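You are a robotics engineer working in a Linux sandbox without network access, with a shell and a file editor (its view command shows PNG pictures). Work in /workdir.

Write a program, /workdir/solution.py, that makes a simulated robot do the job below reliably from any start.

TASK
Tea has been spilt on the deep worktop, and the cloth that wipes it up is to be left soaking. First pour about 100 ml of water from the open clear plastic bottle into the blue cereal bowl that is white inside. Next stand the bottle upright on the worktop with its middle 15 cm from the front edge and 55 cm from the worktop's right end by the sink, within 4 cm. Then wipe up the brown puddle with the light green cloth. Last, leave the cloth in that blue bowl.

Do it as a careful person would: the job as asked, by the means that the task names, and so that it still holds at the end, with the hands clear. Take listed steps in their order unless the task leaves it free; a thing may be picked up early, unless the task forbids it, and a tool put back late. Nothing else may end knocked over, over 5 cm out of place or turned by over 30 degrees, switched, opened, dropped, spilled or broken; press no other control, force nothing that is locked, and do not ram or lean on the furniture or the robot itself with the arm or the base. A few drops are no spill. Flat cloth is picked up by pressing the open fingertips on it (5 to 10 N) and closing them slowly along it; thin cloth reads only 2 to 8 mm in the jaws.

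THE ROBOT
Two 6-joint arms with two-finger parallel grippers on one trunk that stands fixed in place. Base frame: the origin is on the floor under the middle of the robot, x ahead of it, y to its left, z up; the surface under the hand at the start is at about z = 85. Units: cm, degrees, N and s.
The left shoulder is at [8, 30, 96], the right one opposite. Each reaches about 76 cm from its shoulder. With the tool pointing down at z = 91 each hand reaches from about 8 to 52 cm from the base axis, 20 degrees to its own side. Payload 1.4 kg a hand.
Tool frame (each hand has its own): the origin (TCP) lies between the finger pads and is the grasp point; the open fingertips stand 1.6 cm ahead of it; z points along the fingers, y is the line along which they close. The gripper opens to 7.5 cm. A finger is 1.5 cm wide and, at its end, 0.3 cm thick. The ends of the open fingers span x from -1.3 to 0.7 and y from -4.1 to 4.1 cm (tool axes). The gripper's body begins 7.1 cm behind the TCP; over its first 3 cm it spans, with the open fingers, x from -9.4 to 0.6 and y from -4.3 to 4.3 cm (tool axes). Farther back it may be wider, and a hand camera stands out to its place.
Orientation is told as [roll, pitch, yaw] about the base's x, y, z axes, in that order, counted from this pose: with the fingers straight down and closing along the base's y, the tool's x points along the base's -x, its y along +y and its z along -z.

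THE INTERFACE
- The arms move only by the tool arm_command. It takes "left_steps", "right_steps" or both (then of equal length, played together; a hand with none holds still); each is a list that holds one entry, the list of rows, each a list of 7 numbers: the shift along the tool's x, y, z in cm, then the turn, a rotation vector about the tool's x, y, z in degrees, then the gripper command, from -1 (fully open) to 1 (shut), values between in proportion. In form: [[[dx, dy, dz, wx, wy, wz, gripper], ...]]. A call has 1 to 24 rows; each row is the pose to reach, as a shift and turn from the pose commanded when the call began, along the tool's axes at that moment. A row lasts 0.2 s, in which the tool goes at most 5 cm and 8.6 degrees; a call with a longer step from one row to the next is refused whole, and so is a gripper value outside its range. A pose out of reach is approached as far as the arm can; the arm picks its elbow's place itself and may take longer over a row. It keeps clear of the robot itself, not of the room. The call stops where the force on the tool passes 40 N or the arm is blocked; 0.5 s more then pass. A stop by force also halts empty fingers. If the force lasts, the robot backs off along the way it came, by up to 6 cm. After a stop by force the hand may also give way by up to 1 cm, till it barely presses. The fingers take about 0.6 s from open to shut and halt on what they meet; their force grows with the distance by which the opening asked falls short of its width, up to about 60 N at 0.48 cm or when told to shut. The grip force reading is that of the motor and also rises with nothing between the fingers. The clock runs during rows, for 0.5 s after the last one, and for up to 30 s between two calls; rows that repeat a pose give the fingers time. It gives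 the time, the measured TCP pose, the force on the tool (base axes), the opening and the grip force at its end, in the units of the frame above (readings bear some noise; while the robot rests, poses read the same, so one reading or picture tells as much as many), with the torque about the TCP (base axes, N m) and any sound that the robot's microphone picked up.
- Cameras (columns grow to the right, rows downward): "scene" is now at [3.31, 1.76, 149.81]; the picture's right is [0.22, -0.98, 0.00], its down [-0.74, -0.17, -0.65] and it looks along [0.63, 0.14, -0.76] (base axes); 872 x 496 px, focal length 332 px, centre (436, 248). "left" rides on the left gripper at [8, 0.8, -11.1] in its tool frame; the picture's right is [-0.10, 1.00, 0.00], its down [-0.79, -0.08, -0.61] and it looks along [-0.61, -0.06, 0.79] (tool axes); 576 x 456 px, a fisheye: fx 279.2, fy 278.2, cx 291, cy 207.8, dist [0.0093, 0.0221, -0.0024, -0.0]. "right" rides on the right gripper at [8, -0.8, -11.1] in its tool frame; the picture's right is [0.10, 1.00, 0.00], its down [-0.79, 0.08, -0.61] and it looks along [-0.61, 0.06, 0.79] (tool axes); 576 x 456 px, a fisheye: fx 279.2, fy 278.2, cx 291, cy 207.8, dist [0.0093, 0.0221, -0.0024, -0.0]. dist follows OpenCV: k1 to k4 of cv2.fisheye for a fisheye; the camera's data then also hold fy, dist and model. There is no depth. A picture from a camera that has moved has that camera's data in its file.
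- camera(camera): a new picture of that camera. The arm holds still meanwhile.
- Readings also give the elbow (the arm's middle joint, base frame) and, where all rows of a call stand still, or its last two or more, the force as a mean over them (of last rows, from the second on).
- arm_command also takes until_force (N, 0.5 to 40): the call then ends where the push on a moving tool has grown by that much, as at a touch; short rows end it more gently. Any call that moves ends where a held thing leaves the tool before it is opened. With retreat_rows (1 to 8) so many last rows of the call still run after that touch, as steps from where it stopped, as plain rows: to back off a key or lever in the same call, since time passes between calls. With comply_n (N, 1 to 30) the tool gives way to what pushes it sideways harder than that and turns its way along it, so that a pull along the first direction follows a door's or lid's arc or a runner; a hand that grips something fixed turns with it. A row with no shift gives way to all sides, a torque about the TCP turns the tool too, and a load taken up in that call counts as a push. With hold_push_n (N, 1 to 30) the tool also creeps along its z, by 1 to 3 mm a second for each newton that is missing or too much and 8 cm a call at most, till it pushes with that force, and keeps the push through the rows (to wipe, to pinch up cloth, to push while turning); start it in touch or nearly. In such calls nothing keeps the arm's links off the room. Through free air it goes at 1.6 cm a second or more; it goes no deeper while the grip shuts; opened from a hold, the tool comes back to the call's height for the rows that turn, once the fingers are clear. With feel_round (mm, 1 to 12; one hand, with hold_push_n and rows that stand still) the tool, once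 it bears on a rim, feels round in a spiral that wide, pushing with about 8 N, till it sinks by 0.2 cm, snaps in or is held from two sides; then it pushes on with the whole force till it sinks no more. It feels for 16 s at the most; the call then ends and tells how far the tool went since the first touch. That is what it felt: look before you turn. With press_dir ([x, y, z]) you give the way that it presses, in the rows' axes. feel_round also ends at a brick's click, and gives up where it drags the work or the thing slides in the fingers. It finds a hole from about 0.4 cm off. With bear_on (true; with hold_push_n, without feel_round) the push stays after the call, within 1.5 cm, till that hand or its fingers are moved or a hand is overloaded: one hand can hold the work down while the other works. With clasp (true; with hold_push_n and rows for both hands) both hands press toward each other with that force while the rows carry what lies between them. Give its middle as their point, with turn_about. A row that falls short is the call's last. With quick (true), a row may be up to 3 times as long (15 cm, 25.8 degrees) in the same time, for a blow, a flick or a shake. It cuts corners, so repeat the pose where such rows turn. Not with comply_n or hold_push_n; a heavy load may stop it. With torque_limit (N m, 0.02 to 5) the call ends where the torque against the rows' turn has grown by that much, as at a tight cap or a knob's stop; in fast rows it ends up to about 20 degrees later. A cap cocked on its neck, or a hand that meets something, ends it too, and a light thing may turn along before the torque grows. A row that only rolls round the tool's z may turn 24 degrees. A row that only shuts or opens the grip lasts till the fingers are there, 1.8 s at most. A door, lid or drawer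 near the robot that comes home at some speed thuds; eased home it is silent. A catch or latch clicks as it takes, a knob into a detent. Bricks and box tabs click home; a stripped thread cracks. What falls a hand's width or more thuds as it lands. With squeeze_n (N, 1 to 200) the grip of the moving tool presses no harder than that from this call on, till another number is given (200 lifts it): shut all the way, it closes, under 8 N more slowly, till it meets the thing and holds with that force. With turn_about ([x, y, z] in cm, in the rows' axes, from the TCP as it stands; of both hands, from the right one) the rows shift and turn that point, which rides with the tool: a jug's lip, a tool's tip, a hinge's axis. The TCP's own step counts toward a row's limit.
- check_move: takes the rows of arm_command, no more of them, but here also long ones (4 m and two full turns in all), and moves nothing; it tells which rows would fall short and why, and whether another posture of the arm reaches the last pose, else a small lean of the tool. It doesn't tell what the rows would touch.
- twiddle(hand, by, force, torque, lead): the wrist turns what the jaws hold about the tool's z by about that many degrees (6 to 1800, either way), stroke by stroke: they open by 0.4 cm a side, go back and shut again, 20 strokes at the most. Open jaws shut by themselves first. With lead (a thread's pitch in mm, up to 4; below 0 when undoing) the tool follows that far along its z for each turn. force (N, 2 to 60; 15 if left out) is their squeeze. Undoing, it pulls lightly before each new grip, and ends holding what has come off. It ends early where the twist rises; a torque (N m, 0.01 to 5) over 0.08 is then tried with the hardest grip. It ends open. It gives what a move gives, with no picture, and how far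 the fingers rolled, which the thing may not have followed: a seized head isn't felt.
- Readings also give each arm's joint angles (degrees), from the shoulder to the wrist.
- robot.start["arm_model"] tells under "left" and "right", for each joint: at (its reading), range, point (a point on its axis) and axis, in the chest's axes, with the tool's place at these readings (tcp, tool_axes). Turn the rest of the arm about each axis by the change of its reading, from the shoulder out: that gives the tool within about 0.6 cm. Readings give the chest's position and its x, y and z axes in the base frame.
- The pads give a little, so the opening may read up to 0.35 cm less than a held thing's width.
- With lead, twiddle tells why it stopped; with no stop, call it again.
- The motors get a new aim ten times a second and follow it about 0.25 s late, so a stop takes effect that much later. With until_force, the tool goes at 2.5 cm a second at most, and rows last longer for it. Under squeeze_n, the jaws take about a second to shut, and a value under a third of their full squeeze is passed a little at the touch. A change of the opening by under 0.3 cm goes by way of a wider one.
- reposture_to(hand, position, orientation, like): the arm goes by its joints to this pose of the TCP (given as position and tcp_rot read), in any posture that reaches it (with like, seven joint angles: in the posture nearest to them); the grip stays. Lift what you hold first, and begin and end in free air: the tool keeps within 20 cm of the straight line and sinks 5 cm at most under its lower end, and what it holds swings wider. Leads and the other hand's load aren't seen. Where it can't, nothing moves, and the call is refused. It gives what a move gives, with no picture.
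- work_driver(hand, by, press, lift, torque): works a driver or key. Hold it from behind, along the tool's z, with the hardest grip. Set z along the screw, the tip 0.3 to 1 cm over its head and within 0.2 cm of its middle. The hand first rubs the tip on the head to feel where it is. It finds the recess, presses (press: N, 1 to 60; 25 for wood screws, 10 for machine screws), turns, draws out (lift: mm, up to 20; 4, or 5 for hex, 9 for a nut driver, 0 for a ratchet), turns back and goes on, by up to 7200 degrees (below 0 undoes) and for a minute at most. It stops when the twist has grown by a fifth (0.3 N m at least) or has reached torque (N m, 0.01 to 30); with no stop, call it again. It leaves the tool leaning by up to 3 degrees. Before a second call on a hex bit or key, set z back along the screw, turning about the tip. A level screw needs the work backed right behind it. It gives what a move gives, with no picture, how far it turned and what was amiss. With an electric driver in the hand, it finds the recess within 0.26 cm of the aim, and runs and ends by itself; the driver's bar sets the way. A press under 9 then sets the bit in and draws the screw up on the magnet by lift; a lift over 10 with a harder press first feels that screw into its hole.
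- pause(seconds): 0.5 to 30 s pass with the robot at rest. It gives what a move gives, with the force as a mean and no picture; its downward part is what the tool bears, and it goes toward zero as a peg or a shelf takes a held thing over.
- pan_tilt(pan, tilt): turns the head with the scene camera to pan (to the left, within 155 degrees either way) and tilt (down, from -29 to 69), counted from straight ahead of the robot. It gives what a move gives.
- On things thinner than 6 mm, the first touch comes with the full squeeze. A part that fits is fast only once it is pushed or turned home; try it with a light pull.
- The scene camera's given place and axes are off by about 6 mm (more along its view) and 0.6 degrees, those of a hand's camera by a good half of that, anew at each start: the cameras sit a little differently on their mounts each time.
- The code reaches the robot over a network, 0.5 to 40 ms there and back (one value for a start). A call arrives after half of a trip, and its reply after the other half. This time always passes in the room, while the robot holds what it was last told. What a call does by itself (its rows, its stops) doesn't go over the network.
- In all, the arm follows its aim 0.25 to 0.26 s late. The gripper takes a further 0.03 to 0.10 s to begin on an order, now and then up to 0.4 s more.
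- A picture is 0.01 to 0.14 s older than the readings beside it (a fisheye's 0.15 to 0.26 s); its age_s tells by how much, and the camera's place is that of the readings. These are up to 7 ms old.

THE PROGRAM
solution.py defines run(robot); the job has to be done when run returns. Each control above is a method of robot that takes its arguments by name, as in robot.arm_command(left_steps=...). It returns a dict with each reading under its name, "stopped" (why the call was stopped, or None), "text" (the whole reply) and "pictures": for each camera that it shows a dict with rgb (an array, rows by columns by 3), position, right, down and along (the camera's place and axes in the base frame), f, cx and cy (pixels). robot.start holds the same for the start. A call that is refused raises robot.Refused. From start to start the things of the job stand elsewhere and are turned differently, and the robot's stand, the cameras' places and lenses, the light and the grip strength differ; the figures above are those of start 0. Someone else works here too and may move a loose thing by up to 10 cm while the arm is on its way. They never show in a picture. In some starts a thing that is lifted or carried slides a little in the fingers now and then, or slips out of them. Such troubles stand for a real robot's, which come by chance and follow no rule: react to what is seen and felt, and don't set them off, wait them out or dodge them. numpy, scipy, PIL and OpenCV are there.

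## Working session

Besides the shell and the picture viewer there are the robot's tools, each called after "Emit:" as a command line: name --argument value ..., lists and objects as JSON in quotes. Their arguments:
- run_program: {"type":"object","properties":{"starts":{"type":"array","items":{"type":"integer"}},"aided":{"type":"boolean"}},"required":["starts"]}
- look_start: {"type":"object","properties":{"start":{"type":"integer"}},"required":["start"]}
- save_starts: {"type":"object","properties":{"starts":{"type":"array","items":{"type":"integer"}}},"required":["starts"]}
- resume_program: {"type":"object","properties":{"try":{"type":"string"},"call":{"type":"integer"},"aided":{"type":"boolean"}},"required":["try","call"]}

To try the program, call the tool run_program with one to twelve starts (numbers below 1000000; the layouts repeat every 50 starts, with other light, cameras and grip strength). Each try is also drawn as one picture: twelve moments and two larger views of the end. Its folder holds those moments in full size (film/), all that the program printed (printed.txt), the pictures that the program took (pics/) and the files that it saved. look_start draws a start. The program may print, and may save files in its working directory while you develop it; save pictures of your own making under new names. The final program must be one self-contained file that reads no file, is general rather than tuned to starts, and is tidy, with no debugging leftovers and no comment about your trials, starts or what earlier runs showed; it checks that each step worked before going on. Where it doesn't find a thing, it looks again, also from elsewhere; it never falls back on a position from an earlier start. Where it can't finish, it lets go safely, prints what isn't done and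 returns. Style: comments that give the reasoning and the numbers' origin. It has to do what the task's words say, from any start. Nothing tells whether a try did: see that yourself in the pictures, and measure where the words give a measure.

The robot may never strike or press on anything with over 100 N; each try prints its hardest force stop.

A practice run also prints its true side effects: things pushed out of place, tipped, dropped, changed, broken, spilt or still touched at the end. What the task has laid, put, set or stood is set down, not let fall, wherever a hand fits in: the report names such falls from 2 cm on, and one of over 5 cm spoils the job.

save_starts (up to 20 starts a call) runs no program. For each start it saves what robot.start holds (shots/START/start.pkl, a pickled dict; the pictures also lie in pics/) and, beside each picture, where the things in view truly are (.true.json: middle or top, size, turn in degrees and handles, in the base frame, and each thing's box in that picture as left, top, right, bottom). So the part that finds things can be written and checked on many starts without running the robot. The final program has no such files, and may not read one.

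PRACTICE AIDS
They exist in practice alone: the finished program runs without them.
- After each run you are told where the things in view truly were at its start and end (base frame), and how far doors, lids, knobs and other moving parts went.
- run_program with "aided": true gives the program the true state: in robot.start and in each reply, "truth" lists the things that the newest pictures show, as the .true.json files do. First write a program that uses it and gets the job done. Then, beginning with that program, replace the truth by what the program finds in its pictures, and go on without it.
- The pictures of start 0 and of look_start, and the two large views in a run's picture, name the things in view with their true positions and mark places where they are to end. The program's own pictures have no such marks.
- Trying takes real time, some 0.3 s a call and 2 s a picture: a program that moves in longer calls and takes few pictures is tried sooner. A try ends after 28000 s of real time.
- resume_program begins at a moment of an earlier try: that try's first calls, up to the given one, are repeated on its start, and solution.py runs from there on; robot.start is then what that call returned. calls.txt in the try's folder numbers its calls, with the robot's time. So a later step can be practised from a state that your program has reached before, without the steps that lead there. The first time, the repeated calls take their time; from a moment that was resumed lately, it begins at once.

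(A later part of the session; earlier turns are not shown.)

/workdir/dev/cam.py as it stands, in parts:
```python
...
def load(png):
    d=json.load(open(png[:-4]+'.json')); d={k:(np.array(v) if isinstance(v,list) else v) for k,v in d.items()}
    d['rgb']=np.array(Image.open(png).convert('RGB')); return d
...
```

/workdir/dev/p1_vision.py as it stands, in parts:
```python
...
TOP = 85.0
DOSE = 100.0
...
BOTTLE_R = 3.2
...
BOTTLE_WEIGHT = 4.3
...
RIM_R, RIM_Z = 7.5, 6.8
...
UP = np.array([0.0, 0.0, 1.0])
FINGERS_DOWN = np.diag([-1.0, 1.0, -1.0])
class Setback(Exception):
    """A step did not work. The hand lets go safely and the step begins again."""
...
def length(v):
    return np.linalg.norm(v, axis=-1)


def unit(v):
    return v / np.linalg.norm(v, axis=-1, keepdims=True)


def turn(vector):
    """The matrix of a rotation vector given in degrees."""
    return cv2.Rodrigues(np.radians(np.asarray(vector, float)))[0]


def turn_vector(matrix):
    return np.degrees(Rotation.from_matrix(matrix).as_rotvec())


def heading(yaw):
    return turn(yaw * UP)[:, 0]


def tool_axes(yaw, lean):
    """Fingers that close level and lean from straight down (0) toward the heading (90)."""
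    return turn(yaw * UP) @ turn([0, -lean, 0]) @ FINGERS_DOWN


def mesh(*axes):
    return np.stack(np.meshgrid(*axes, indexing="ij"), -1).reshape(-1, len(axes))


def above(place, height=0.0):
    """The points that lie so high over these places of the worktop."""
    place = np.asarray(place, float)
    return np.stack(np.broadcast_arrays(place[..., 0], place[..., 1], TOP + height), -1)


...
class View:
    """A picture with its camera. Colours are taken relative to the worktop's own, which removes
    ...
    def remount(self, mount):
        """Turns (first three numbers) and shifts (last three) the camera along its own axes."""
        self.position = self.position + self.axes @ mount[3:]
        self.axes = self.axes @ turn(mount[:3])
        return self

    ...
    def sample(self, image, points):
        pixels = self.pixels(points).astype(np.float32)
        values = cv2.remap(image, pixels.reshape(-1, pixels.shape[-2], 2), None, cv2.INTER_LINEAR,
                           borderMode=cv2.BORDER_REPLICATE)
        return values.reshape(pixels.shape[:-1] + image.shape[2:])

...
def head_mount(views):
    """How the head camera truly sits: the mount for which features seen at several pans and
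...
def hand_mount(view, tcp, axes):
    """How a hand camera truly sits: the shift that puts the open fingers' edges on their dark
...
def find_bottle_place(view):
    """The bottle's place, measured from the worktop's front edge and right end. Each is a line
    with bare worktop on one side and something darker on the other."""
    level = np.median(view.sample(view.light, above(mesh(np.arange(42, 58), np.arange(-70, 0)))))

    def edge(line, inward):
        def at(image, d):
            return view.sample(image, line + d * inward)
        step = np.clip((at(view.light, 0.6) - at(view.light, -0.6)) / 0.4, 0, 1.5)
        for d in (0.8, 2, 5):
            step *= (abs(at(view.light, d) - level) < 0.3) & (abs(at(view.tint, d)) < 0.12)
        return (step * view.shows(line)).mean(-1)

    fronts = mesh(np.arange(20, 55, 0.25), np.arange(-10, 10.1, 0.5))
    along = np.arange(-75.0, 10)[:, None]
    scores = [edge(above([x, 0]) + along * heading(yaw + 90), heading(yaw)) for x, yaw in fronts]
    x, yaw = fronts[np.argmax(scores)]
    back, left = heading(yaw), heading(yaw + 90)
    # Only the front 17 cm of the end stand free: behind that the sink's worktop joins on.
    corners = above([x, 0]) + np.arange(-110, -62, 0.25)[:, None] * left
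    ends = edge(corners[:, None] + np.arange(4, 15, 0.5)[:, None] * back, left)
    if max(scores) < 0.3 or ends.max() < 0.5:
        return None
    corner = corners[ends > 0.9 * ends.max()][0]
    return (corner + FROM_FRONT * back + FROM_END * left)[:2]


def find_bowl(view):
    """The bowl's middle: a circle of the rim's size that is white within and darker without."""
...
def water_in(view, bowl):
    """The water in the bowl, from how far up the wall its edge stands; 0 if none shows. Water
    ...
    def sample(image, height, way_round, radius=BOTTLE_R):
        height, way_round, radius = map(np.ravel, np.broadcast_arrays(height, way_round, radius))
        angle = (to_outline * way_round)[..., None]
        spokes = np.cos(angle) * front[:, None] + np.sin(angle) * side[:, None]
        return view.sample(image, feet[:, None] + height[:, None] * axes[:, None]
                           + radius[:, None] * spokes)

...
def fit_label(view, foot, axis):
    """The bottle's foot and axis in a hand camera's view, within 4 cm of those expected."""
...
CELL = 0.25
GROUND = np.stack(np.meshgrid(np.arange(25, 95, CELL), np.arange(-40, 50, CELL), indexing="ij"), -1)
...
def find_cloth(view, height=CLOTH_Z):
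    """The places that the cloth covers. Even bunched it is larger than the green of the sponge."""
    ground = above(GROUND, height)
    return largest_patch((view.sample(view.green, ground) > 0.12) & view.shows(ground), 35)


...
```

```bash
cd /workdir && python3 - <<'E'
s=open('dev/p1_vision.py').read()
s=s.replace("corner = corners[ends > 0.9 * ends.max()][0]","corner = np.median(corners[ends > 0.9 * ends.max()], 0)")
open('dev/p1_vision.py','w').write(s)
E
cat > dev/p2_arm.py <<'E'


# ---------------------------------------------------------------------------------------------
# Arms
# ---------------------------------------------------------------------------------------------

# Where the tool truly is to be, the gripper command, and the force that the tool is to exert.
Aim = namedtuple("Aim", "position axes grip force")
OPEN, SHUT = -1.0, 1.0
NO_FORCE = np.zeros(3)


def between(a, b, count):
    """Evenly spaced aims from a (left out) to b."""
    swing = turn_vector(a.axes.T @ b.axes)
    return [Aim(a.position + k * (b.position - a.position), a.axes @ turn(k * swing),
                a.grip + k * (b.grip - a.grip), a.force + k * (b.force - a.force))
            for k in np.linspace(0, 1, int(np.ceil(count)) + 1)[1:]]


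class Arm:
    """One soft arm, driven by where its tool truly is. Three things part that from the command,
    and each is kept as a set of joint angles: the slack between motors and links, which a camera
    shows; the trim by which the motors rest off their aim; and the give under a known force."""

    # Of the seven joints that are read, the third is fixed.
    JOINTS = [0, 1, 3, 4, 5, 6]
    # N cm per radian, from how far each joint gives under a known weight.
    STIFFNESS = np.array([8000, 8000, 8000, 1000, 1000, 1000])
    # The usual size of the slack. Most of the stated 2 to 6 degrees lie in the wrist's pitch.
    SLACK = np.array([0.4, 0.4, 0.5, 4.0, 1.5, 2.0])

    def __init__(self, robot, side):
        self.robot, self.side = robot, side
        model, chest = robot.start["arm_model"][side], np.array(robot.start["chest position"])
        self.zero = np.array(model["at"])[self.JOINTS]
        self.limits = np.array(model["range"], float)[self.JOINTS] + [1, -1]
        self.limits[2, 0] = 10  # A straight elbow could flip over.
        self.pivots = np.array(model["point"])[self.JOINTS] + chest
        self.hinges = unit(np.array(model["axis"])[self.JOINTS])
        self.zero_position = np.array(model["tcp"]) + chest
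        self.zero_axes = Rotation.from_matrix(np.transpose(model["tool_axes"])).as_matrix()
        self.joints, self.slack, self.trim = self.zero, np.zeros(6), np.zeros(6)
        self.read(robot.start)
        self.aim = self.command = Aim(*self.reading, OPEN, NO_FORCE)
        view = View(robot.start["pictures"][side])
        self.cast, self.mount = view.cast, hand_mount(view, *self.reading)

    def read(self, reply):
        angles = Rotation.from_euler("xyz", reply[self.side + "_tcp_rot"], degrees=True)
        self.reading = np.array(reply[self.side + "_position"]), angles.as_matrix() @ FINGERS_DOWN
        self.joints = self.solve(*self.reading)[0]
        self.width = reply[self.side + "_gripper_width"]
        self.time = reply["time_s"]

    def forward(self, joints):
        """The tool's position and axes, and their Jacobian, in which a radian counts as 20 cm."""
        axes, shift, pivots, hinges = np.eye(3), np.zeros(3), [], []
        for pivot, hinge, angle in zip(self.pivots, self.hinges, joints - self.zero):
            pivots.append(axes @ pivot + shift)
            hinges.append(axes @ hinge)
            axes = axes @ turn(angle * hinge)
            shift = pivots[-1] - axes @ pivot
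        position, hinges = axes @ self.zero_position + shift, np.array(hinges)
        jacobian = np.vstack([np.cross(hinges, position - pivots).T, 20 * hinges.T])
        return position, axes @ self.zero_axes, jacobian

    def solve(self, position, axes):
        """The joints that come nearest to a pose, by damped least squares, and how far they miss."""
        joints = self.joints
        for _ in range(30):
            at, facing, jacobian = self.forward(joints)
            miss = np.r_[position - at, 20 * np.radians(turn_vector(axes @ facing.T))]
            if length(miss) < 0.01:
                break
            step = np.degrees(jacobian.T @ np.linalg.solve(jacobian @ jacobian.T + np.eye(6), miss))
            joints = np.clip(joints + step * min(1, 20 / abs(step).max()), *self.limits.T)
        return joints, length(miss)

    def reaches(self, position, axes):
        """With 2 degrees to spare in each motor and 10 in the elbow, for trim and give."""
        joints, miss = self.solve(position, axes)
        spare = np.minimum(joints - self.slack - self.limits[:, 0], self.limits[:, 1] - joints + self.slack)
        return miss < 0.05 and (spare > [2, 2, 10, 2, 2, 2]).all()

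    def bearing(self, place):
        return np.degrees(np.arctan2(place[1] - self.pivots[0, 1], place[0] - self.pivots[0, 0]))

    def least_lean(self, position, least=0):
        """The farther the place, the flatter the hand must lie to get there."""
        yaw = self.bearing(position)
        return next((lean for lean in range(least, 86, 2) if self.reaches(position, tool_axes(yaw, lean))), 86)

    def pose(self, slack=None):
        """The tool's true position and axes, or those that another slack would mean."""
        return self.forward(self.joints + (self.slack if slack is None else slack))[:2]

    def set_slack(self, slack):
        position, axes, _ = self.forward(self.solve(*self.aim[:2])[0] - self.slack + slack)
        self.aim, self.slack = self.aim._replace(position=position, axes=axes), slack

    def look(self):
        """The hand camera's view from its true place. Its pictures are late, so the arm rests first."""
        self.pause()
        view = View(self.robot.camera(camera=self.side)["pictures"][self.side], self.cast)
        position, axes = self.pose()
        correction = axes @ self.reading[1].T
        view.position = position + correction @ (view.position - self.reading[0])
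        view.axes = correction @ view.axes
        return view.remount(self.mount)

    def pause(self, seconds=0.5):
        self.read(self.robot.pause(seconds=seconds))

    def move(self, position=None, axes=None, grip=None, force=None, **options):
        """Goes straight to an aim; what is left out stays as it is."""
        given = (position, axes, grip, force)
        self.follow([Aim(*(old if new is None else new for old, new in zip(self.aim, given)))], **options)

    def follow(self, waypoints, step=3.0, swing=6.0, rows=1, **options):
        """Goes through the aims, by at most step cm, swing degrees and 2 N in a row."""
        aims = [self.aim]
        for b in waypoints:
            a = aims[-1]
            count = max(length(b.position - a.position) / step, length(turn_vector(a.axes.T @ b.axes)) / swing)
            aims += between(a, b, max(rows, count + length(b.force - a.force) / 2))
        plan = [(self.aim, self.command)]
        for aim in aims[1:]:
            joints = self.solve(aim.position, aim.axes)[0]
            give = np.degrees(self.forward(joints)[2][:3].T @ aim.force / self.STIFFNESS)
            motors = np.clip(joints - self.slack + self.trim + give, *self.limits.T)
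            a, b = plan[-1][1], Aim(*self.forward(motors)[:2], aim.grip, aim.force)
            # A row over 5 cm or 8.6 degrees would be refused.
            count = max(1, length(b.position - a.position) / 4.8, length(turn_vector(a.axes.T @ b.axes)) / 8.3)
            plan += [(aim, command) for command in between(a, b, count)]
        for first in range(1, len(plan), 24):
            self.send(plan[first:first + 24], options)

    def send(self, plan, options):
        origin, back = self.command.position, self.command.axes.T
        rows = [np.r_[back @ (c.position - origin), turn_vector(back @ c.axes), np.clip(c.grip, -1, 1)].tolist()
                for _, c in plan]
        reply = self.robot.arm_command(**{self.side + "_steps": [rows]}, **options)
        self.read(reply)
        self.aim, self.command = plan[-1]
        if reply["stopped"]:
            # The robot now holds the pose that it has measured.
            self.command = Aim(*self.reading, *self.aim[2:])
            self.aim = Aim(*self.pose(), *self.aim[2:])
            raise Setback(reply["stopped"])

    def settle(self, tolerance=0.4):
        """Adds what the motors fall short by to their trim, till the tool is where it should be."""
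        for _ in range(2):
            if length(self.pose()[0] - self.aim.position) > tolerance:
                short = self.solve(*self.aim[:2])[0] - self.slack - self.joints
                self.trim = np.clip(self.trim + short, -5, 5)
                self.move(rows=2)


def bowl_clearance(bowl, position, axes, opening=7.5):
    """The gap between the bowl and the hand's tips, fingers, knuckles and camera."""
    half = opening / 2
    corners = np.array([[0.5, half + 0.4, 1.6], [0.5, half + 1.0, -1.5], [0.5, half + 2.5, -5],
                        [0.5, half + 3.3, -7], [0.6, 4.3, -7], [0.6, 4.3, -10],
                        [5, 2.5, -10], [10, 2.5, -10], [10, 2.5, -14]])
    points = position + np.vstack([corners, corners * [1, -1, 1]]) @ axes.T
    heights = points[:, 2] - TOP
    wall = np.interp(heights, [0, 3, RIM_Z], [4.5, 6.3, RIM_R])
    return np.hypot(np.maximum(length(points[:, :2] - bowl) - wall, 0), np.maximum(heights - RIM_Z, 0)).min()
E
cat > dev/p3_job.py <<'E'


# ---------------------------------------------------------------------------------------------
# The job
# ---------------------------------------------------------------------------------------------

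class Head:
    """The head camera, calibrated from four looks round."""

    WORK, RIGHT, LEFT, HIGH = (-5, 48), (-45, 45), (25, 45), (-5, 25)

    def __init__(self, robot):
        self.robot, self.gaze, self.mount = robot, None, np.zeros(6)
        self.cast = View(robot.start["pictures"]["scene"]).cast
        self.mount = head_mount([self.look(g) for g in (self.LEFT, self.HIGH, self.WORK, self.RIGHT)])

    def look(self, gaze=WORK):
        if gaze != self.gaze:
            self.robot.pan_tilt(pan=gaze[0], tilt=gaze[1])
            self.gaze = gaze
        return View(self.robot.camera(camera="scene")["pictures"]["scene"], self.cast).remount(self.mount)

    def locate(self, finder, name, gazes=(WORK, RIGHT, LEFT)):
        for gaze in gazes:
            found = finder(self.look(gaze))
            if found is not None:
                return found
        raise Setback(f"the {name} is not to be seen")


class BottleWork:
    """The right hand's part: take the bottle, pour, stand it on its place."""

    # The jaws take the label, a little over the water's centre of weight.
    GRIP_Z = 9.5
    # Flatter, the camera under the hand would meet the worktop; steeper, the hand would meet the neck.
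    LEAN = 70
    # The carried bottle's lowest point passes over the bowl and over the mug, which is 9.5 cm high.
    CARRY_Z = 10.5
    # Water up to 13.7 cm reaches the lip at 76 degrees, and each degree more lets out about 22 ml.
    DRY_TILT, FIRST_TILT, LAST_TILT = 62, 73, 90

    def __init__(self, arm, head):
        self.arm, self.head = arm, head
        self.place = None
        self.poured, self.dosed = 0.0, False
        self.hold = None  # The held bottle's grip point and axis, in tool axes.

    def ready(self, yaw=2):
        """Drawn back and raised, so that the head sees past the hand."""
        self.arm.move(above(self.arm.pivots[0] + 30 * heading(yaw), 14), tool_axes(yaw, self.LEAN), swing=8)

    def do(self):
        if self.place is None:
            self.place = self.head.locate(find_bottle_place, "worktop's corner",
                                          (Head.RIGHT, (-55, 40), (-35, 55)))
        self.take()
        if not self.dosed:
            self.pour()
        self.stand()
        self.withdraw()
        if length(self.head.locate(find_bottle, "bottle") - self.place) > 2.5:
            raise Setback("the bottle does not stand on its place")

    def let_go(self):
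        if self.holding():
            self.stand()
        elif self.arm.aim.grip != OPEN:
            self.arm.aim = self.arm.aim._replace(force=NO_FORCE)
            self.arm.move(grip=OPEN, rows=3)
        self.withdraw()

    def withdraw(self):
        """Straight back till the fingers are clear of the bottle, then up and off to the right."""
        arm = self.arm
        self.hold = None
        ahead = unit(arm.aim.axes[:, 2] * [1, 1, 0])
        room = length((arm.aim.position - arm.pivots[0])[:2]) - 27
        arm.move(arm.aim.position - np.clip(room, 0, 18) * ahead + 1.5 * UP, step=2)
        self.ready(-30)

    def holding(self):
        """The jaws read 0.5 cm under the body's width; on the neck or on nothing they read under 3."""
        return self.hold is not None and 4.8 < self.arm.width < 6.9

    def way_in(self, bottle, bowl):
        """The heading nearest to straight out on which the hand's camera stays off the bowl."""
        grip, best = above(bottle, self.GRIP_Z), (0, None)
        for yaw in self.arm.bearing(bottle) + np.array(sorted(range(-40, 41, 4), key=abs)):
            axes = tool_axes(yaw, self.LEAN)
            gap = min(bowl_clearance(bowl, grip - d * heading(yaw), axes) for d in range(0, 19, 2))
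            if min(gap, 2) > best[0] and self.arm.reaches(grip - heading(yaw), axes):
                best = min(gap, 2), yaw
        if best[1] is None:
            raise Setback("there is no free way to the bottle")
        return best[1]

    def sight_bottle(self, bottle):
        """The standing bottle's grip point by the hand camera. It is known to stand upright on
        the worktop, so whatever the picture says against that is put down to the arm's slack."""
        arm = self.arm
        seen = fit_label(arm.look(), above(bottle), UP)
        if seen is None:
            raise Setback("the bottle is no longer in front of the hand")
        position, axes = arm.pose()
        own_grip, own_axis = axes.T @ (seen[0] + self.GRIP_Z * seen[1] - position), axes.T @ seen[1]

        def misfit(slack):
            """Each part is divided by how well it is known."""
            position, axes = arm.pose(slack)
            off = position + axes @ own_grip - above(bottle, self.GRIP_Z)
            return np.r_[np.tanh(off[:2] / 0.8), off[2] / 0.15, (axes @ own_axis)[:2] / 0.035, slack / Arm.SLACK]

        arm.set_slack(least_squares(misfit, np.zeros(6), diff_step=1e-3).x)
        position, axes = arm.pose()
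        return position + axes @ own_grip

    def take(self):
        arm = self.arm
        # The first halt is so far off that a bottle moved 10 cm meanwhile is not met.
        bottle = self.head.locate(find_bottle, "bottle")
        for _ in range(4):
            yaw = self.way_in(bottle, self.head.locate(find_bowl, "bowl"))
            gap = min(16, length(bottle - arm.pivots[0, :2]) - 26)
            arm.move(above(bottle, self.GRIP_Z + 3) - gap * heading(yaw), tool_axes(yaw, self.LEAN))
            bottle, before = self.head.locate(find_bottle, "bottle"), bottle
            if length(bottle - before) < 1.5:
                break
        # The open jaws leave 0.5 cm on each side, so the aim is renewed twice on the way in.
        for gap in (8, 4.5, 0):
            grip = self.sight_bottle(bottle)
            if length(grip[:2] - bottle) > 2:
                raise Setback("the bottle has been moved")
            arm.move(grip - gap * heading(yaw), tool_axes(yaw, self.LEAN), step=1.5)
            arm.settle(0.35)
        arm.move(grip=SHUT, squeeze_n=40)
        self.hold = np.zeros(3), arm.pose()[1].T @ UP
        self.check_hold()
        arm.move(arm.aim.position + UP, force=self.weight(), rows=5)
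        arm.move(arm.aim.position + 3 * UP, step=0.8)
        self.check_hold()
        arm.follow([self.holding_at(above(grip - 3 * heading(yaw)), yaw)], step=1.5)

    def weight(self):
        return (BOTTLE_WEIGHT - self.poured * 0.0098) * UP

    def check_hold(self):
        """Makes sure that the bottle is in the jaws, and notes how it sits there now."""
        if not self.holding():
            raise Setback("the bottle is not in the jaws")
        view = self.arm.look()
        position, axes = self.arm.pose()
        axis = axes @ self.hold[1]
        seen = fit_label(view, position + axes @ self.hold[0] - self.GRIP_Z * axis, axis)
        if seen is not None:
            self.hold = axes.T @ (seen[0] + self.GRIP_Z * seen[1] - position), axes.T @ seen[1]

    def holding_at(self, place, yaw, tilt=0, height=None):
        """The aim that has the grip point over a place and the bottle tilted to the left about
        the heading. It is at carrying height unless told, and then never under 16 cm, since the
        gripper's body swings over the bowl's rim."""
        if height is None:
            a = np.radians(tilt)
            height = max(16, self.CARRY_Z + self.GRIP_Z * np.cos(a) + BOTTLE_R * np.sin(a))
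        axes = tool_axes(yaw, self.LEAN)
        axes = turn(-tilt * heading(yaw)) @ turn(np.degrees(np.cross(axes @ self.hold[1], UP))) @ axes
        return Aim(above(place, height) - axes @ self.hold[0], axes, SHUT, self.weight())

    def pouring_stand(self, bowl):
        """Where the grip point goes, and the heading. The mouth is 11.8 cm from the grip, so from
        14 cm away the stream falls just short of the middle. A far bowl is poured into from nearer."""
        for short in (0, 1, 2, 3):
            for yaw in self.arm.bearing(bowl) - np.arange(0, 31, 10):
                place = above(bowl) - 14 * heading(yaw + 90) - short * heading(yaw)
                if all(self.arm.reaches(*self.holding_at(place, yaw, t)[:2]) for t in (self.FIRST_TILT, 85)):
                    return place, yaw
        raise Setback("the bowl is out of reach")

    def pour(self):
        arm, tilt = self.arm, self.FIRST_TILT
        for _ in range(4):
            bowl = self.head.locate(find_bowl, "bowl")
            place, yaw = self.pouring_stand(bowl)
            # Upright, the hand reaches 4 cm less far than on its side.
            way = [self.holding_at(place - 4 * (1 - t / self.DRY_TILT) * heading(yaw), yaw, t)
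                   for t in (0, 20, 40, self.DRY_TILT)]
            arm.follow(way[:1], step=2, swing=4)
            arm.follow(way[1:], swing=5)
            for _ in range(3):
                self.check_hold()
                now = find_bowl(self.head.look())
                if self.dosed or now is None or length(now - bowl) > 1.5:
                    break
                tilt = self.dose(now, place, yaw, tilt)
            arm.follow([a._replace(force=self.weight()) for a in way[::-1]])
            if self.dosed:
                return
        raise Setback(f"the bowl shows only {self.poured:.0f} ml")

    def dose(self, bowl, place, yaw, tilt):
        """Tilts on by a degree whenever the water in the bowl rises slowly, and tilts back when it
        is about to reach the dose. Returns the tilt from which to go on, should that be needed."""
        arm, history = self.arm, []
        arm.follow([self.holding_at(place, yaw, self.FIRST_TILT - 4)], step=1, swing=3)
        arm.settle(0.6)
        arm.follow([self.holding_at(place, yaw, tilt)], swing=2)
        for _ in range(60):
            water = water_in(self.head.look(), bowl)
            if water < self.poured - 25 and self.poured > 50:
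                break  # The water's edge is lost from sight, and pouring on would be blind.
            self.poured = max(self.poured, water)
            history.append((arm.time, self.poured))
            then, less = history[-3:][0]
            flow = min((self.poured - less) / max(arm.time - then, 1), 25)
            # The flow goes on for about half a second once the arm is told to end it.
            if self.poured + 0.6 * flow > DOSE - 2 or tilt > self.LAST_TILT:
                break
            if flow < 5:
                tilt += 1
                arm.follow([self.holding_at(place, yaw, tilt)], rows=3)
            else:
                arm.pause()
        arm.follow([self.holding_at(place, yaw, self.DRY_TILT)], swing=5)
        self.poured = water_in(self.head.look(), bowl)
        self.dosed = self.poured > DOSE - 12
        return tilt - 2

    def stand(self):
        arm = self.arm
        yaw = arm.bearing(self.place)
        here = arm.aim.position
        arm.follow([self.holding_at(here, arm.bearing(here)), self.holding_at(self.place, yaw)], step=2, swing=4)
        self.check_hold()
        arm.follow([self.holding_at(self.place, yaw, height=self.GRIP_Z + 3)], step=1.5)
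        arm.settle(0.5)
        self.check_hold()
        arm.follow([self.holding_at(self.place, yaw, height=self.GRIP_Z)], step=0.6)
        # The arm gives about 1 cm for each newton: going from bearing the bottle to pressing on
        # it lightly brings it down even if the height is some cm off.
        arm.move(force=-1.0 * UP, rows=5)
        arm.move(force=NO_FORCE)
        arm.move(grip=OPEN, rows=3)
        self.hold = None


class ClothWork:
    """The left hand's part: pinch the cloth, wipe up the tea, lay the cloth in the bowl."""

    # The TCP's height when the fingertips are on the worktop.
    TOUCH_Z = 1.7
    # Beyond this lean the camera would touch the worktop before the fingertips do.
    MOST_LEAN = 45
    PRESS = -7.0 * UP

    def __init__(self, arm, head):
        self.arm, self.head = arm, head
        self.puddle = self.tea = None
        self.wiped = False

    def park(self):
        self.arm.move(above(self.arm.pivots[0] + 30 * heading(20), 13), tool_axes(20, 15), swing=8)

    def do(self):
        if self.puddle is None:
            self.tea = self.head.locate(find_puddle, "puddle")
            self.sight_puddle()
            self.puddle = self.tea
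        self.pinch()
        if not self.wiped:
            self.wipe()
        self.soak()

    def let_go(self):
        arm = self.arm
        arm.move(force=NO_FORCE, grip=OPEN, rows=3)
        self.go(arm.aim.position + 8 * UP - 3 * heading(arm.bearing(arm.aim.position)), 30)
        self.park()

    def at(self, position, least=0, force=NO_FORCE):
        """The aim with the fingers straight out from the shoulder and as steep as reach allows."""
        axes = tool_axes(self.arm.bearing(position), self.arm.least_lean(position, least))
        return Aim(position, axes, self.arm.aim.grip, force)

    def go(self, position, least=0, **options):
        self.arm.follow([self.at(position, least)], **options)

    def sight_puddle(self):
        """Finds the arm's slack: the one with which its camera sees the puddle, which is flat and
        cannot be moved, where the head sees it."""
        arm, middle = self.arm, self.tea.mean(0)
        self.go(above(middle, 12), 36)
        view = arm.look()
        position, axes = arm.pose()
        brown = np.clip(-view.tint / 0.4, 0, 1)
        inside = above(self.tea[::4])
        around = middle + mesh(np.arange(-8, 8, 0.5), np.arange(-8, 8, 0.5))
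        gaps = length(around[:, None] - self.tea).min(1)
        outside = above(around[(gaps > CELL) & (gaps < 2)])

        def match(slacks):
            poses = [arm.pose(slack) for slack in slacks]
            within, without = (view.sample(brown, np.array([position + (points - p) @ a @ axes.T for p, a in poses]))
                               for points in (inside, outside))
            return within.mean(1) - without.mean(1) - 0.02 * length(slacks / Arm.SLACK) ** 2

        slack, score = search(match, np.zeros(6), Arm.SLACK, 250, 8)
        if score < 0.3:
            raise Setback("the left hand's camera does not show the puddle")
        arm.set_slack(slack)

    def pinch_aim(self, cloth, bowl):
        """The pinch nearest to the cloth's middle that is in reach and keeps the hand off the bowl."""
        arm, middle = self.arm, cloth.mean(0)
        shifts = mesh(np.arange(-6, 6.1, 0.75), np.arange(-6, 6.1, 0.75))
        for shift in shifts[np.argsort(length(shifts))]:
            spot = above(middle + shift, self.TOUCH_Z)
            yaw = arm.bearing(spot)
            if length(cloth - spot[:2]).min() < CELL and arm.reaches(spot, tool_axes(yaw, self.MOST_LEAN)):
                lean = min(arm.least_lean(spot, 16) + 4, self.MOST_LEAN)
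                if bowl_clearance(bowl, spot, tool_axes(yaw, lean)) > 1:
                    return spot, yaw, lean
        raise Setback("the cloth is out of reach")

    def holding(self):
        return self.arm.aim.grip == SHUT and self.arm.width > 0.12

    def pinch(self):
        arm = self.arm
        cloth = self.head.locate(find_cloth, "cloth")
        spot, yaw, lean = self.pinch_aim(cloth, self.head.locate(find_bowl, "bowl"))
        self.go(spot + 10 * UP - 8 * heading(yaw), lean)
        self.go(spot + 5 * UP - 2 * heading(yaw), lean)
        arm.settle(0.6)
        seen = find_cloth(arm.look())
        if seen is None or length(seen.mean(0) - cloth.mean(0)) > 4:
            raise Setback("the cloth has been moved")
        arm.move(spot + 2 * UP, tool_axes(yaw, arm.least_lean(spot + 2 * UP, lean)), step=1.5)
        arm.move(spot, tool_axes(yaw, lean), force=self.PRESS, step=1)
        arm.move(grip=SHUT, rows=12, squeeze_n=200)
        if not self.holding():
            raise Setback("the pinch caught no cloth")

    def strokes(self, tea, bowl):
        """Strokes from side to side, 3 cm apart, over all of the tea. The pinched cloth cleans
        3 cm round the tips, and the dragged tips trail their aim by about as much."""
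        low, high = tea.min(0), tea.max(0)
        count = int(np.ceil((high[0] - low[0]) / 3))
        lines = (low[0] + high[0]) / 2 + 3 * ((count - 1) / 2 - np.arange(count))
        ends = [high[1] + 2, low[1] - 2]
        places = []
        for i, x in enumerate(lines):
            for y in ends[::1 if i % 2 == 0 else -1]:
                place = np.array([x, y])
                places.append(bowl + unit(place - bowl) * max(length(place - bowl), RIM_R + 3))
        return places

    def wipe(self):
        arm = self.arm
        aside = self.puddle.mean(0) + [2, 19]
        for _ in range(3):
            bowl = self.head.locate(find_bowl, "bowl")
            way = [self.at(above(place, self.TOUCH_Z), 24, -5 * UP) for place in self.strokes(self.tea, bowl)]
            arm.follow(way, step=1.6)
            arm.follow([self.at(above(aside, self.TOUCH_Z + 2), 24)], step=2)
            if not self.holding():
                raise Setback("the cloth has slipped out")
            view = self.head.look()
            near = GROUND[length(GROUND - self.puddle.mean(0)) < 10]
            self.tea = near[view.sample(view.tint, above(near)) < -0.15]
            if len(self.tea) < 2:
                self.wiped = True
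                return
        self.wiped = True

    def soak(self):
        arm = self.arm
        bowl = self.head.locate(find_bowl, "bowl")
        self.go(above(arm.aim.position, 22), 30, step=2)
        self.head.look(); arm.look()
        self.go(above(bowl, 22), 40, step=2)
        self.head.look(); arm.look()
        for height in np.arange(5, 11, 0.5):
            aim = self.at(above(bowl, height), 30)
            lean = np.arccos(-aim.axes[2, 2])
            if height + RIM_R / np.tan(lean) > RIM_Z + 2 and height + 11.1 * np.cos(lean) - 8 * np.sin(lean) > 4:
                break
        arm.follow([aim], step=1.2)
        self.head.look(); arm.look()
        arm.move(grip=-0.3, rows=4)
        self.go(above(bowl, 16), 40, step=1.5)
        self.park()
        self.head.look()


def attempt(robot, work, tries=2):
    for _ in range(tries):
        try:
            work.do()
            return True
        except (Setback, robot.Refused) as setback:
            print(f"Setback: {setback}.")
            work.let_go()
    return False


def run(robot):
    left, right = Arm(robot, "left"), Arm(robot, "right")
    for arm in (left, right):
        arm.move(arm.aim.position + [-6, 0, 5], step=4)
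    bottle, cloth = BottleWork(right, None), ClothWork(left, None)
    bottle.ready()
    cloth.park()
    bottle.head = cloth.head = Head(robot)
    if 'b' in PARTS: attempt(robot, bottle, 3)
    if 'c' in PARTS: attempt(robot, cloth)
E
cat > dev/tail.py <<'E'


# ---- development only ----
import pickle as _pk, time as _time, builtins as _b, traceback as _tb
np.set_printoptions(precision=2,suppress=True,linewidth=200)
_out=open('out.txt','w'); _LOG=[]; _N=[3]
def say(*a): _b.print(*a,file=_out,flush=True)
def print(*a): say('PRINT',*a); _b.print(*a)
class _Proxy:
    def __init__(s,r): s._r=r; s.start=r.start; s.Refused=r.Refused
    def __getattr__(s,name):
        def call(**kw):
            r=getattr(s._r,name)(**kw)
            _LOG.append((name,kw,{k:v for k,v in r.items() if k not in('pictures','text')}))
            if name=='camera':
                say(f"  [{len(_LOG)}] pic {kw['camera']}",*[(x['name'][:5],x['centre'],x.get('tilt')) for x in r.get('truth') or [] if x['name'] in _WATCH])
            return r
        return call
_WATCH=('water bottle','light green cloth')
_send=Arm.send
def _send2(s,plan,o):
    t0=_time.time()
    try: _send(s,plan,o)
    finally:
        p,R=s.pose(); a=plan[-1][0]
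        say(f"[{len(_LOG)}] t={s.time:.1f}",s.side[0],'p',p,'lean %.0f'%np.degrees(np.arccos(-R[2,2])),'err',p-a.position,turn_vector(R@a.axes.T).round(1),'F',a.force[2].round(1),'w',s.width,f'{_time.time()-t0:.0f}s')
Arm.send=_send2
_ss=Arm.set_slack
def _ss2(s,x): say('  slack',s.side,x); _ss(s,x)
Arm.set_slack=_ss2
def _wrap(name,fmt=lambda r:r):
    f=globals()[name]
    def g(*a,**k):
        r=f(*a,**k); say('   ',name,None if r is None else fmt(r)); return r
    globals()[name]=g
for _n in ('find_bottle','find_bowl','find_bottle_place','head_mount'): _wrap(_n)
_wrap('water_in',round); _wrap('fit_label',lambda r:np.r_[r[0],r[1],_SC[0]])
for _n in ('find_cloth','find_puddle'): _wrap(_n,lambda r:(r.mean(0),len(r)//16))
_SC=[0]; _search=search
def search(*a,**k):
    r=_search(*a,**k); _SC[0]=r[1]; return r
_ch=BottleWork.check_hold
def _ch2(s): _ch(s); say('  hold',*s.hold)
BottleWork.check_hold=_ch2
_run=run
def run(robot):
    try: _run(_Proxy(robot))
    except Exception: print(_tb.format_exc()[-600:])
    _pk.dump(_LOG,open('log.pkl','wb'))
E
cat > dev/build.sh <<'E'
#!/bin/sh
# build.sh [parts]  : with parts -> debug build
cd /workdir; cat dev/p1_vision.py dev/p2_arm.py dev/p3_job.py > solution.py
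if [ -n "$1" ]; then cat dev/tail.py >> solution.py; echo "PARTS='$1'" >> solution.py; fi
python3 -c "import ast;ast.parse(open('solution.py').read())"
E
chmod +x dev/build.sh; dev/build.sh bc; python3 -c "
import pickle;s=pickle.load(open('shots/0/start.pkl','rb'));print([k for k in s]);print(s['pictures']['left'].keys(), s['pictures']['left']['dist'])"; head -12 runs/007_start3/calls.txt | cut -c1-150; ls runs/007_start3/pics | head -20
```

```text
['stopped', 'text', 'time_s', 'left_position', 'left_tcp_rot', 'left_contact_force', 'left_ft_torque', 'left_gripper_width', 'left_grip_force', 'left_joint angles', 'left_elbow', 'right_position', 'right_tcp_rot', 'right_contact_force', 'right_ft_torque', 'right_gripper_width', 'right_grip_force', 'right_joint angles', 'right_elbow', 'chest position', 'chest axes', 'head pan, tilt', 'pictures', 'arm_model']
dict_keys(['position', 'right', 'down', 'along', 'f', 'cx', 'cy', 'fy', 'dist', 'model', 'age_s', 'rgb']) [ 0.0093  0.0221 -0.0024 -0.    ]
1 1.0 s arm_command
2 3.3 s arm_command
3 4.8 s pan_tilt
4 4.8 s camera
5 6.7 s pan_tilt
6 6.7 s camera
7 8.1 s pan_tilt
8 8.1 s camera
9 9.4 s pan_tilt
10 9.4 s camera
11 12.2 s arm_command
12 13.1 s arm_command
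000_left.json
000_left.png
000_right.json
000_right.png
000_scene.json
000_scene.png
004_scene.json
004_scene.png
006_scene.json
006_scene.png
008_scene.json
008_scene.png
010_scene.json
010_scene.png
013_right.json
013_right.png
017_right.json
017_right.png
020_right.json
020_right.png
```

```bash
cd /workdir && cat > dev/mock.py <<'E'
import sys,json,pickle,time,numpy as np
np.set_printoptions(precision=2,suppress=True,linewidth=200)
src=''.join(open(f'dev/{n}.py').read() for n in ('p1_vision','p2_arm','p3_job'))
def one(st,db=(0,0),dbo=(0,0),dc=(0,0)):
    G={'PARTS':'bc'}; exec(compile(src,'solution','exec'),G)
    s=pickle.load(open(f'shots/{st}/start.pkl','rb')); t={x['name']:x for x in json.load(open(f'shots/{st}/pics/000_scene.true.json'))['things']}
    Rot=G['Rotation'];D=G['FINGERS_DOWN']
    class R:
        start=s
        class Refused(Exception): pass
        st=dict(s); n=0; pics=0
        def arm_command(self,**kw):
            side='left' if 'left_steps' in kw else 'right'; rows=np.array(kw[side+'_steps'][0]); assert len(rows)<=24
            d=np.diff(np.vstack([np.zeros(7),rows]),axis=0)
            rr=Rot.from_rotvec(np.vstack([np.zeros(3),rows[:,3:6]]),degrees=True)
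            assert np.linalg.norm(d[:,:3],axis=1).max()<=5 and np.degrees((rr[:-1].inv()*rr[1:]).magnitude().max())<=8.6
            A=Rot.from_euler('xyz',self.st[side+'_tcp_rot'],degrees=True).as_matrix()@D
            self.st[side+'_position']=np.array(self.st[side+'_position'])+A@rows[-1,:3]
            self.st[side+'_tcp_rot']=Rot.from_matrix(A@G['turn'](rows[-1,3:6])@D).as_euler('xyz',degrees=True)
            self.st[side+'_gripper_width']=max(3.75*(1-rows[-1,6]),5.9 if side=='right' else 1.2)
            self.st['time_s']+=len(rows)*.2+.5; self.n+=1
            return dict(self.st)
        def pause(self,seconds): self.st['time_s']+=seconds; return dict(self.st)
        def pan_tilt(self,pan,tilt): return dict(self.st)
        def camera(self,camera): self.pics+=1; return dict(self.st)
    robot=R(); v=G['View'](s['pictures']['scene']); cloth=G['find_cloth'](v)+dc; tea=G['find_puddle'](v)
    goal=np.array(t['deep worktop']['top'][:2])-[25,24]; W=[0]
    def water(*a): W[0]=min(W[0]+8,100); return W[0]
    G.update(head_mount=lambda v:np.zeros(6),find_bottle_place=lambda v:goal,find_bowl=lambda v:np.array(t['cereal bowl']['centre'][:2])+dbo,
        find_bottle=lambda v:goal if W[0] else np.array(t['water bottle']['centre'][:2])+db,fit_label=lambda v,f,a:(f,a),water_in=water,find_cloth=lambda *a:cloth,find_puddle=lambda v:tea)
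    G['ClothWork'].sight_puddle=lambda s:s.go(G['above'](tea.mean(0),12),36)
    exec(open('dev/mock_extra.py').read(),G,locals())
    Arm=G['Arm']; rd=Arm.read; worst=[0,None]
    def read(a,r):
        rd(a,r)
    fo=Arm.send
    def send(a,plan,o):
        for aim,c in plan:
            m=a.solve(*aim[:2])[1]
            if m>worst[0]: worst[:]=[round(m,2),a.side,aim.position]
        fo(a,plan,o); a.joints=a.solve(*a.aim[:2])[0]-a.slack; a.reading=a.forward(a.joints)[:2]
    Arm.send=send; Arm.pause=lambda a,seconds=.5:setattr(a,'time',robot.pause(seconds)['time_s'])
    t0=time.time(); G['run'](robot); print(st,'time',round(robot.st['time_s']),'calls',robot.n,'pics',robot.pics,'worst',*worst,'cpu',round(time.time()-t0,1))
if __name__=='__main__':
    for st in (map(int,sys.argv[1:]) if sys.argv[1:] else range(38)): one(st)
E
touch dev/mock_extra.py; python3 dev/mock.py 0 3 9 30 37
```

```text
0 time 119 calls 48 pics 52 worst 0.01 right [ 35.75 -29.1   98.39] cpu 1.1
3 time 121 calls 48 pics 52 worst 0.01 right [ 35.73 -29.08  98.39] cpu 2.3
9 time 122 calls 48 pics 52 worst 0.01 right [ 35.72 -29.11  98.4 ] cpu 1.3
30 time 121 calls 48 pics 52 worst 0.01 right [ 35.73 -29.05  98.39] cpu 1.6
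37 time 121 calls 48 pics 52 worst 0.01 right [ 35.74 -29.08  98.38] cpu 2.0
```

```bash
cd /workdir && python3 dev/mock.py | awk '$9>0.02 || /Setback/'
```

```text
(no output)
```

Emit:
run_program --starts '[0,3,30,9]' --aided true

```text
start 0: the program ran to its end; ended at 148 s after 152 calls; force stops 0; side effects: none; picture: runs/008_start0/film.png
truly, at the start (base frame, cm): water bottle middle [54.9, -15.7, 95.6], turned -13.0 degrees; cereal bowl middle [50.6, -1.6, 88.4], turned -103.0 degrees; deep worktop top [70.0, -1.0, 85.0], turned -90.0 degrees; light green cloth middle [62.8, 14.9, 86.2], its own corners [[66.5, 22.6, 85.4], [70.4, 16.4, 85.3], [66.4, 19.2, 86.7], [68.8, 21.0, 85.3]], 31% lying open; lid middle [38.0, -10.0, 85.6], turned -90.0 degrees; mug middle [62.5, -42.5, 89.7], turned 110.0 degrees; bin handle middle [68.6, 38.0, 94.6], turned to -0.0 degrees (shut 0.0, open 147.0); top left drawer middle [53.1, 49.0, 68.3], slid to 0.0 (shut 0.0, open 42.0); bin pedal middle [70.3, 38.0, 87.1], turned to -0.0 degrees (shut 0.0, open 7.0); teaspoon middle [63.5, -53.5, 85.7], turned -5.0 degrees; top right drawer middle [53.1, -3.0, 68.3], slid to 0.0 (shut 0.0, open 42.0); milk jug middle [73.5, -47.5, 90.0], turned 10.0 degrees; kitchen scale tare button middle [75.9, -39.0, 86.9], slid to -0.0 (shut 0.0, open 0.2); bin liner middle [75.9, 37.8, 102.0]; pedal bin middle [78.5, 38.0, 98.6], turned -90.0 degrees; soap dispenser middle [79.0, -12.5, 91.8], turned 0.0 degrees
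truly, at the end (base frame, cm): water bottle middle [45.7, -25.1, 95.6], turned -21.0 degrees; cereal bowl middle [50.6, -1.6, 88.4], turned -103.0 degrees; deep worktop top [70.0, -1.0, 85.0], turned -90.0 degrees; light green cloth middle [50.9, -1.4, 88.9], its own corners [[54.9, -0.9, 87.2], [57.9, -3.7, 92.2], [54.0, 0.7, 89.7], [55.1, 1.4, 88.2]], 19% lying open; mug middle [62.5, -42.5, 89.7], turned 110.0 degrees; bin handle middle [68.6, 38.0, 94.6], turned to -0.0 degrees (shut 0.0, open 147.0); teaspoon middle [63.5, -53.5, 85.7], turned -5.0 degrees; top left drawer middle [53.1, 49.0, 68.3], slid to 0.0 (shut 0.0, open 42.0); lid middle [38.0, -10.0, 85.6], turned -90.0 degrees; bin pedal middle [70.3, 38.0, 87.1], turned to -0.0 degrees (shut 0.0, open 7.0); measuring jug middle [63.5, -68.5, 92.2], turned -90.0 degrees; milk jug middle [73.5, -47.5, 90.0], turned 10.0 degrees; spray bottle middle [63.5, 68.5, 98.5], turned -110.0 degrees; bin liner middle [75.9, 37.8, 102.0]; pedal bin middle [78.5, 38.0, 98.6], turned -90.0 degrees
truly, parts that move: bin handle turns from 0 (shut) to 147 (open) degrees: -0 at the start, -0 to -0 on the way, -0 at the end; top left drawer slides from 0 (shut) to 420 (open) mm: 0 at the start, 0 to 0 on the way, 0 at the end; bin pedal turns from 0 (shut) to 7 (open) degrees: -0 at the start, -0 to -0 on the way, -0 at the end; top right drawer slides from 0 (shut) to 420 (open) mm: 0 at the start, 0 to 0 on the way, 0 at the end; kitchen scale tare button slides from 0 (shut) to 2 (open) mm: -0 at the start, -0 to -0 on the way, -0 at the end; soap dispenser pump slides from 0 (shut) to 13 (open) mm: -0 at the start, -0 to -0 on the way, -0 at the end; pedal bin lid turns from 0 (shut) to 76 (open) degrees: -0 at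 the start, -0 to -0 on the way, -0 at the end; spray bottle trigger turns from 0 (shut) to 20 (open) degrees: -0 at the start, -0 to -0 on the way, -0 at the end
Setback: the cloth has been moved.

start 3: the program ran to its end; ended at 123 s after 137 calls; force stops 1, the hardest at 40 N; side effects: none; picture: runs/008_start3/film.png
truly, at the start (base frame, cm): water bottle middle [65.2, -34.5, 95.6], turned -49.0 degrees; cereal bowl middle [67.8, -9.4, 88.4], turned -7.0 degrees; deep worktop top [80.0, -6.0, 85.0], turned -90.0 degrees; light green cloth middle [72.8, 9.9, 86.2], its own corners [[76.5, 17.6, 85.4], [80.4, 11.4, 85.3], [76.4, 14.2, 86.7], [78.8, 16.0, 85.3]], 31% lying open; lid middle [48.0, -15.0, 85.6], turned -90.0 degrees; top left drawer middle [63.1, 44.0, 68.3], slid to 0.0 (shut 0.0, open 42.0); mug middle [72.5, -47.5, 89.7], turned 110.0 degrees; top right drawer middle [63.1, -8.0, 68.3], slid to 0.0 (shut 0.0, open 42.0); bin handle middle [78.6, 33.0, 94.6], turned to -0.0 degrees (shut 0.0, open 147.0); bin pedal middle [80.3, 33.0, 87.1], turned to -0.0 degrees (shut 0.0, open 7.0)
truly, at the end (base frame, cm): water bottle middle [55.5, -30.4, 95.6], turned -44.0 degrees; cereal bowl middle [67.8, -9.4, 88.4], turned -7.0 degrees; deep worktop top [80.0, -6.0, 85.0], turned -90.0 degrees; light green cloth middle [72.7, 8.9, 86.2], its own corners [[77.2, 17.0, 85.3], [80.0, 10.1, 85.3], [75.9, 13.3, 86.6], [78.4, 15.5, 85.4]], 31% lying open; lid middle [48.0, -15.0, 85.6], turned -90.0 degrees; mug middle [72.5, -47.5, 89.7], turned 110.0 degrees; top left drawer middle [63.1, 44.0, 68.3], slid to 0.0 (shut 0.0, open 42.0); bin handle middle [78.6, 33.0, 94.6], turned to -0.0 degrees (shut 0.0,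 open 147.0); spray bottle middle [73.5, 63.5, 98.5], turned -110.0 degrees
truly, parts that move: top left drawer slides from 0 (shut) to 420 (open) mm: 0 at the start, 0 to 0 on the way, 0 at the end; top right drawer slides from 0 (shut) to 420 (open) mm: 0 at the start, 0 to 0 on the way, 0 at the end; bin handle turns from 0 (shut) to 147 (open) degrees: -0 at the start, -0 to -0 on the way, -0 at the end; bin pedal turns from 0 (shut) to 7 (open) degrees: -0 at the start, -0 to -0 on the way, -0 at the end; soap dispenser pump slides from 0 (shut) to 13 (open) mm: -0 at the start, -0 to -0 on the way, -0 at the end; kettle switch turns from 0 (shut) to 14 (open) degrees: 0 at the start, 0 to 0 on the way, 0 at the end; hand vacuum power button slides from 0 (shut) to 2 (open) mm: -0 at the start, -0 to -0 on the way, -0 at the end; kitchen scale tare button slides from 0 (shut) to 2 (open) mm: -0 at the start, -0 to -0 on the way, -0 at the end
Setback: the cloth has been moved.
Setback: stopped in row 3 (left hand): the force on the tool passed its limit at 40 N (the readings are from after the stop); the commanded pose is now the measured one.

start 30: the program ran to its end; ended at 252 s after 230 calls; force stops 0; side effects: none; picture: runs/008_start30/film.png
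truly, at the start (base frame, cm): water bottle middle [63.8, -15.3, 95.6], turned -52.0 degrees; cereal bowl middle [68.4, 4.4, 88.4], turned 93.0 degrees; deep worktop top [80.0, 4.0, 85.0], turned -90.0 degrees; light green cloth middle [72.8, 19.9, 86.2], its own corners [[76.5, 27.6, 85.4], [80.4, 21.4, 85.3], [76.4, 24.2, 86.7], [78.8, 26.0, 85.3]], 31% lying open; lid middle [48.0, -5.0, 85.6], turned -90.0 degrees; mug middle [72.5, -37.5, 89.7], turned 110.0 degrees; top left drawer middle [63.1, 54.0, 68.3], slid to 0.0 (shut 0.0, open 42.0); teaspoon middle [73.5, -48.5, 85.7], turned -5.0 degrees; bin handle middle [78.6, 43.0, 94.6], turned to -0.0 degrees (shut 0.0, open 147.0); top right drawer middle [63.1, 2.0, 68.3], slid to 0.0 (shut 0.0, open 42.0); bin pedal middle [80.3, 43.0, 87.1], turned to -0.0 degrees (shut 0.0, open 7.0); milk jug middle [83.5, -42.5, 90.0], turned 10.0 degrees
truly, at the end (base frame, cm): water bottle middle [55.7, -20.4, 95.6], turned -65.0 degrees; cereal bowl middle [68.4, 4.4, 88.4], turned 93.0 degrees; light green cloth middle [70.9, 4.1, 88.9], its own corners [[73.8, 3.5, 88.2], [77.0, 3.8, 91.7], [72.0, 7.7, 92.1], [74.7, 8.0, 92.5]], 16% lying open; mug middle [72.5, -37.5, 89.7], turned 110.0 degrees; top left drawer middle [63.1, 54.0, 68.3], slid to 0.0 (shut 0.0, open 42.0); bin handle middle [78.6, 43.0, 94.6], turned to -0.0 degrees (shut 0.0, open 147.0); lid middle [48.0, -5.0, 85.6], turned -90.0 degrees
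truly, parts that move: top left drawer slides from 0 (shut) to 420 (open) mm: 0 at the start, 0 to 0 on the way, 0 at the end; bin handle turns from 0 (shut) to 147 (open) degrees: -0 at the start, -0 to -0 on the way, -0 at the end; top right drawer slides from 0 (shut) to 420 (open) mm: 0 at the start, 0 to 0 on the way, 0 at the end; bin pedal turns from 0 (shut) to 7 (open) degrees: -0 at the start, -0 to -0 on the way, -0 at the end; kitchen scale tare button slides from 0 (shut) to 2 (open) mm: -0 at the start, -0 to -0 on the way, -0 at the end; soap dispenser pump slides from 0 (shut) to 13 (open) mm: -0 at the start, -0 to -0 on the way, -0 at the end; hand vacuum power button slides from 0 (shut) to 2 (open) mm: -0 at the start, -0 to -0 on the way, -0 at the end; kettle switch turns from 0 (shut) to 14 (open) degrees: 0 at the start, 0 to 0 on the way, 0 at the end
Setback: stopped in row 2 (right hand): the arm was blocked; the commanded pose is now the measured one.
Setback: stopped in row 4 (right hand): the held thing left the tool; the commanded pose is now the measured one.
Setback: the cloth has been moved.

start 9: the program ran to its end; ended at 118 s after 95 calls; force stops 0; side effects: none; picture: runs/008_start9/film.png
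truly, at the start (base frame, cm): water bottle middle [70.3, -18.4, 95.6], turned -61.0 degrees; cereal bowl middle [55.1, -11.2, 88.4], turned 86.0 degrees; deep worktop top [75.0, -6.0, 85.0], turned -90.0 degrees; light green cloth middle [67.8, 9.9, 86.2], its own corners [[71.5, 17.6, 85.4], [75.4, 11.4, 85.3], [71.4, 14.2, 86.7], [73.8, 16.0, 85.3]], 31% lying open; lid middle [43.0, -15.0, 85.6], turned -90.0 degrees; top left drawer middle [58.1, 44.0, 68.3], slid to 0.0 (shut 0.0, open 42.0); mug middle [67.5, -47.5, 89.7], turned 110.0 degrees; bin handle middle [73.6, 33.0, 94.6], turned to -0.0 degrees (shut 0.0, open 147.0); top right drawer middle [58.1, -8.0, 68.3], slid to 0.0 (shut 0.0, open 42.0); bin pedal middle [75.3, 33.0, 87.1], turned to -0.0 degrees (shut 0.0, open 7.0); teaspoon middle [68.5, -58.5, 85.7], turned -5.0 degrees; bin liner middle [80.9, 32.8, 102.0]; pedal bin middle [83.5, 33.0, 98.6], turned -90.0 degrees; kitchen scale tare button middle [80.9, -44.0, 86.9], slid to -0.0 (shut 0.0, open 0.2); milk jug middle [78.5, -52.5, 90.0], turned 10.0 degrees; spray bottle middle [68.5, 63.5, 98.5], turned -110.0 degrees
truly, at the end (base frame, cm): water bottle middle [70.3, -18.4, 95.6], turned -61.0 degrees; cereal bowl middle [55.1, -11.2, 88.4], turned 86.0 degrees; deep worktop top [75.0, -6.0, 85.0], turned -90.0 degrees; light green cloth middle [54.7, -11.8, 88.9], its own corners [[58.7, -13.5, 87.1], [59.3, -13.6, 87.7], [57.7, -7.5, 87.9], [58.5, -11.5, 86.3]], 21% lying open; lid middle [43.0, -15.0, 85.6], turned -90.0 degrees; top left drawer middle [58.1, 44.0, 68.3], slid to 0.0 (shut 0.0, open 42.0); mug middle [67.5, -47.5, 89.7], turned 110.0 degrees; bin handle middle [73.6, 33.0, 94.6], turned to -0.0 degrees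 (shut 0.0, open 147.0); spray bottle middle [68.5, 63.5, 98.5], turned -110.0 degrees; bin pedal middle [75.3, 33.0, 87.1], turned to -0.0 degrees (shut 0.0, open 7.0)
truly, parts that move: top left drawer slides from 0 (shut) to 420 (open) mm: 0 at the start, 0 to 0 on the way, 0 at the end; bin handle turns from 0 (shut) to 147 (open) degrees: -0 at the start, -0 to -0 on the way, -0 at the end; top right drawer slides from 0 (shut) to 420 (open) mm: 0 at the start, 0 to 0 on the way, 0 at the end; bin pedal turns from 0 (shut) to 7 (open) degrees: -0 at the start, -0 to -0 on the way, -0 at the end; kitchen scale tare button slides from 0 (shut) to 2 (open) mm: -0 at the start, -0 to -0 on the way, -0 at the end; soap dispenser pump slides from 0 (shut) to 13 (open) mm: -0 at the start, -0 to -0 on the way, -0 at the end; pedal bin lid turns from 0 (shut) to 76 (open) degrees: -0 at the start, -0 to -0 on the way, -0 at the end; push rod slides from 0 (shut) to 14 (open) mm: -0 at the start, -0 to -0 on the way, -0 at the end
Setback: the bottle is no longer in front of the hand.
Setback: the bottle is no longer in front of the hand.
Setback: the bottle is no longer in front of the hand.
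```

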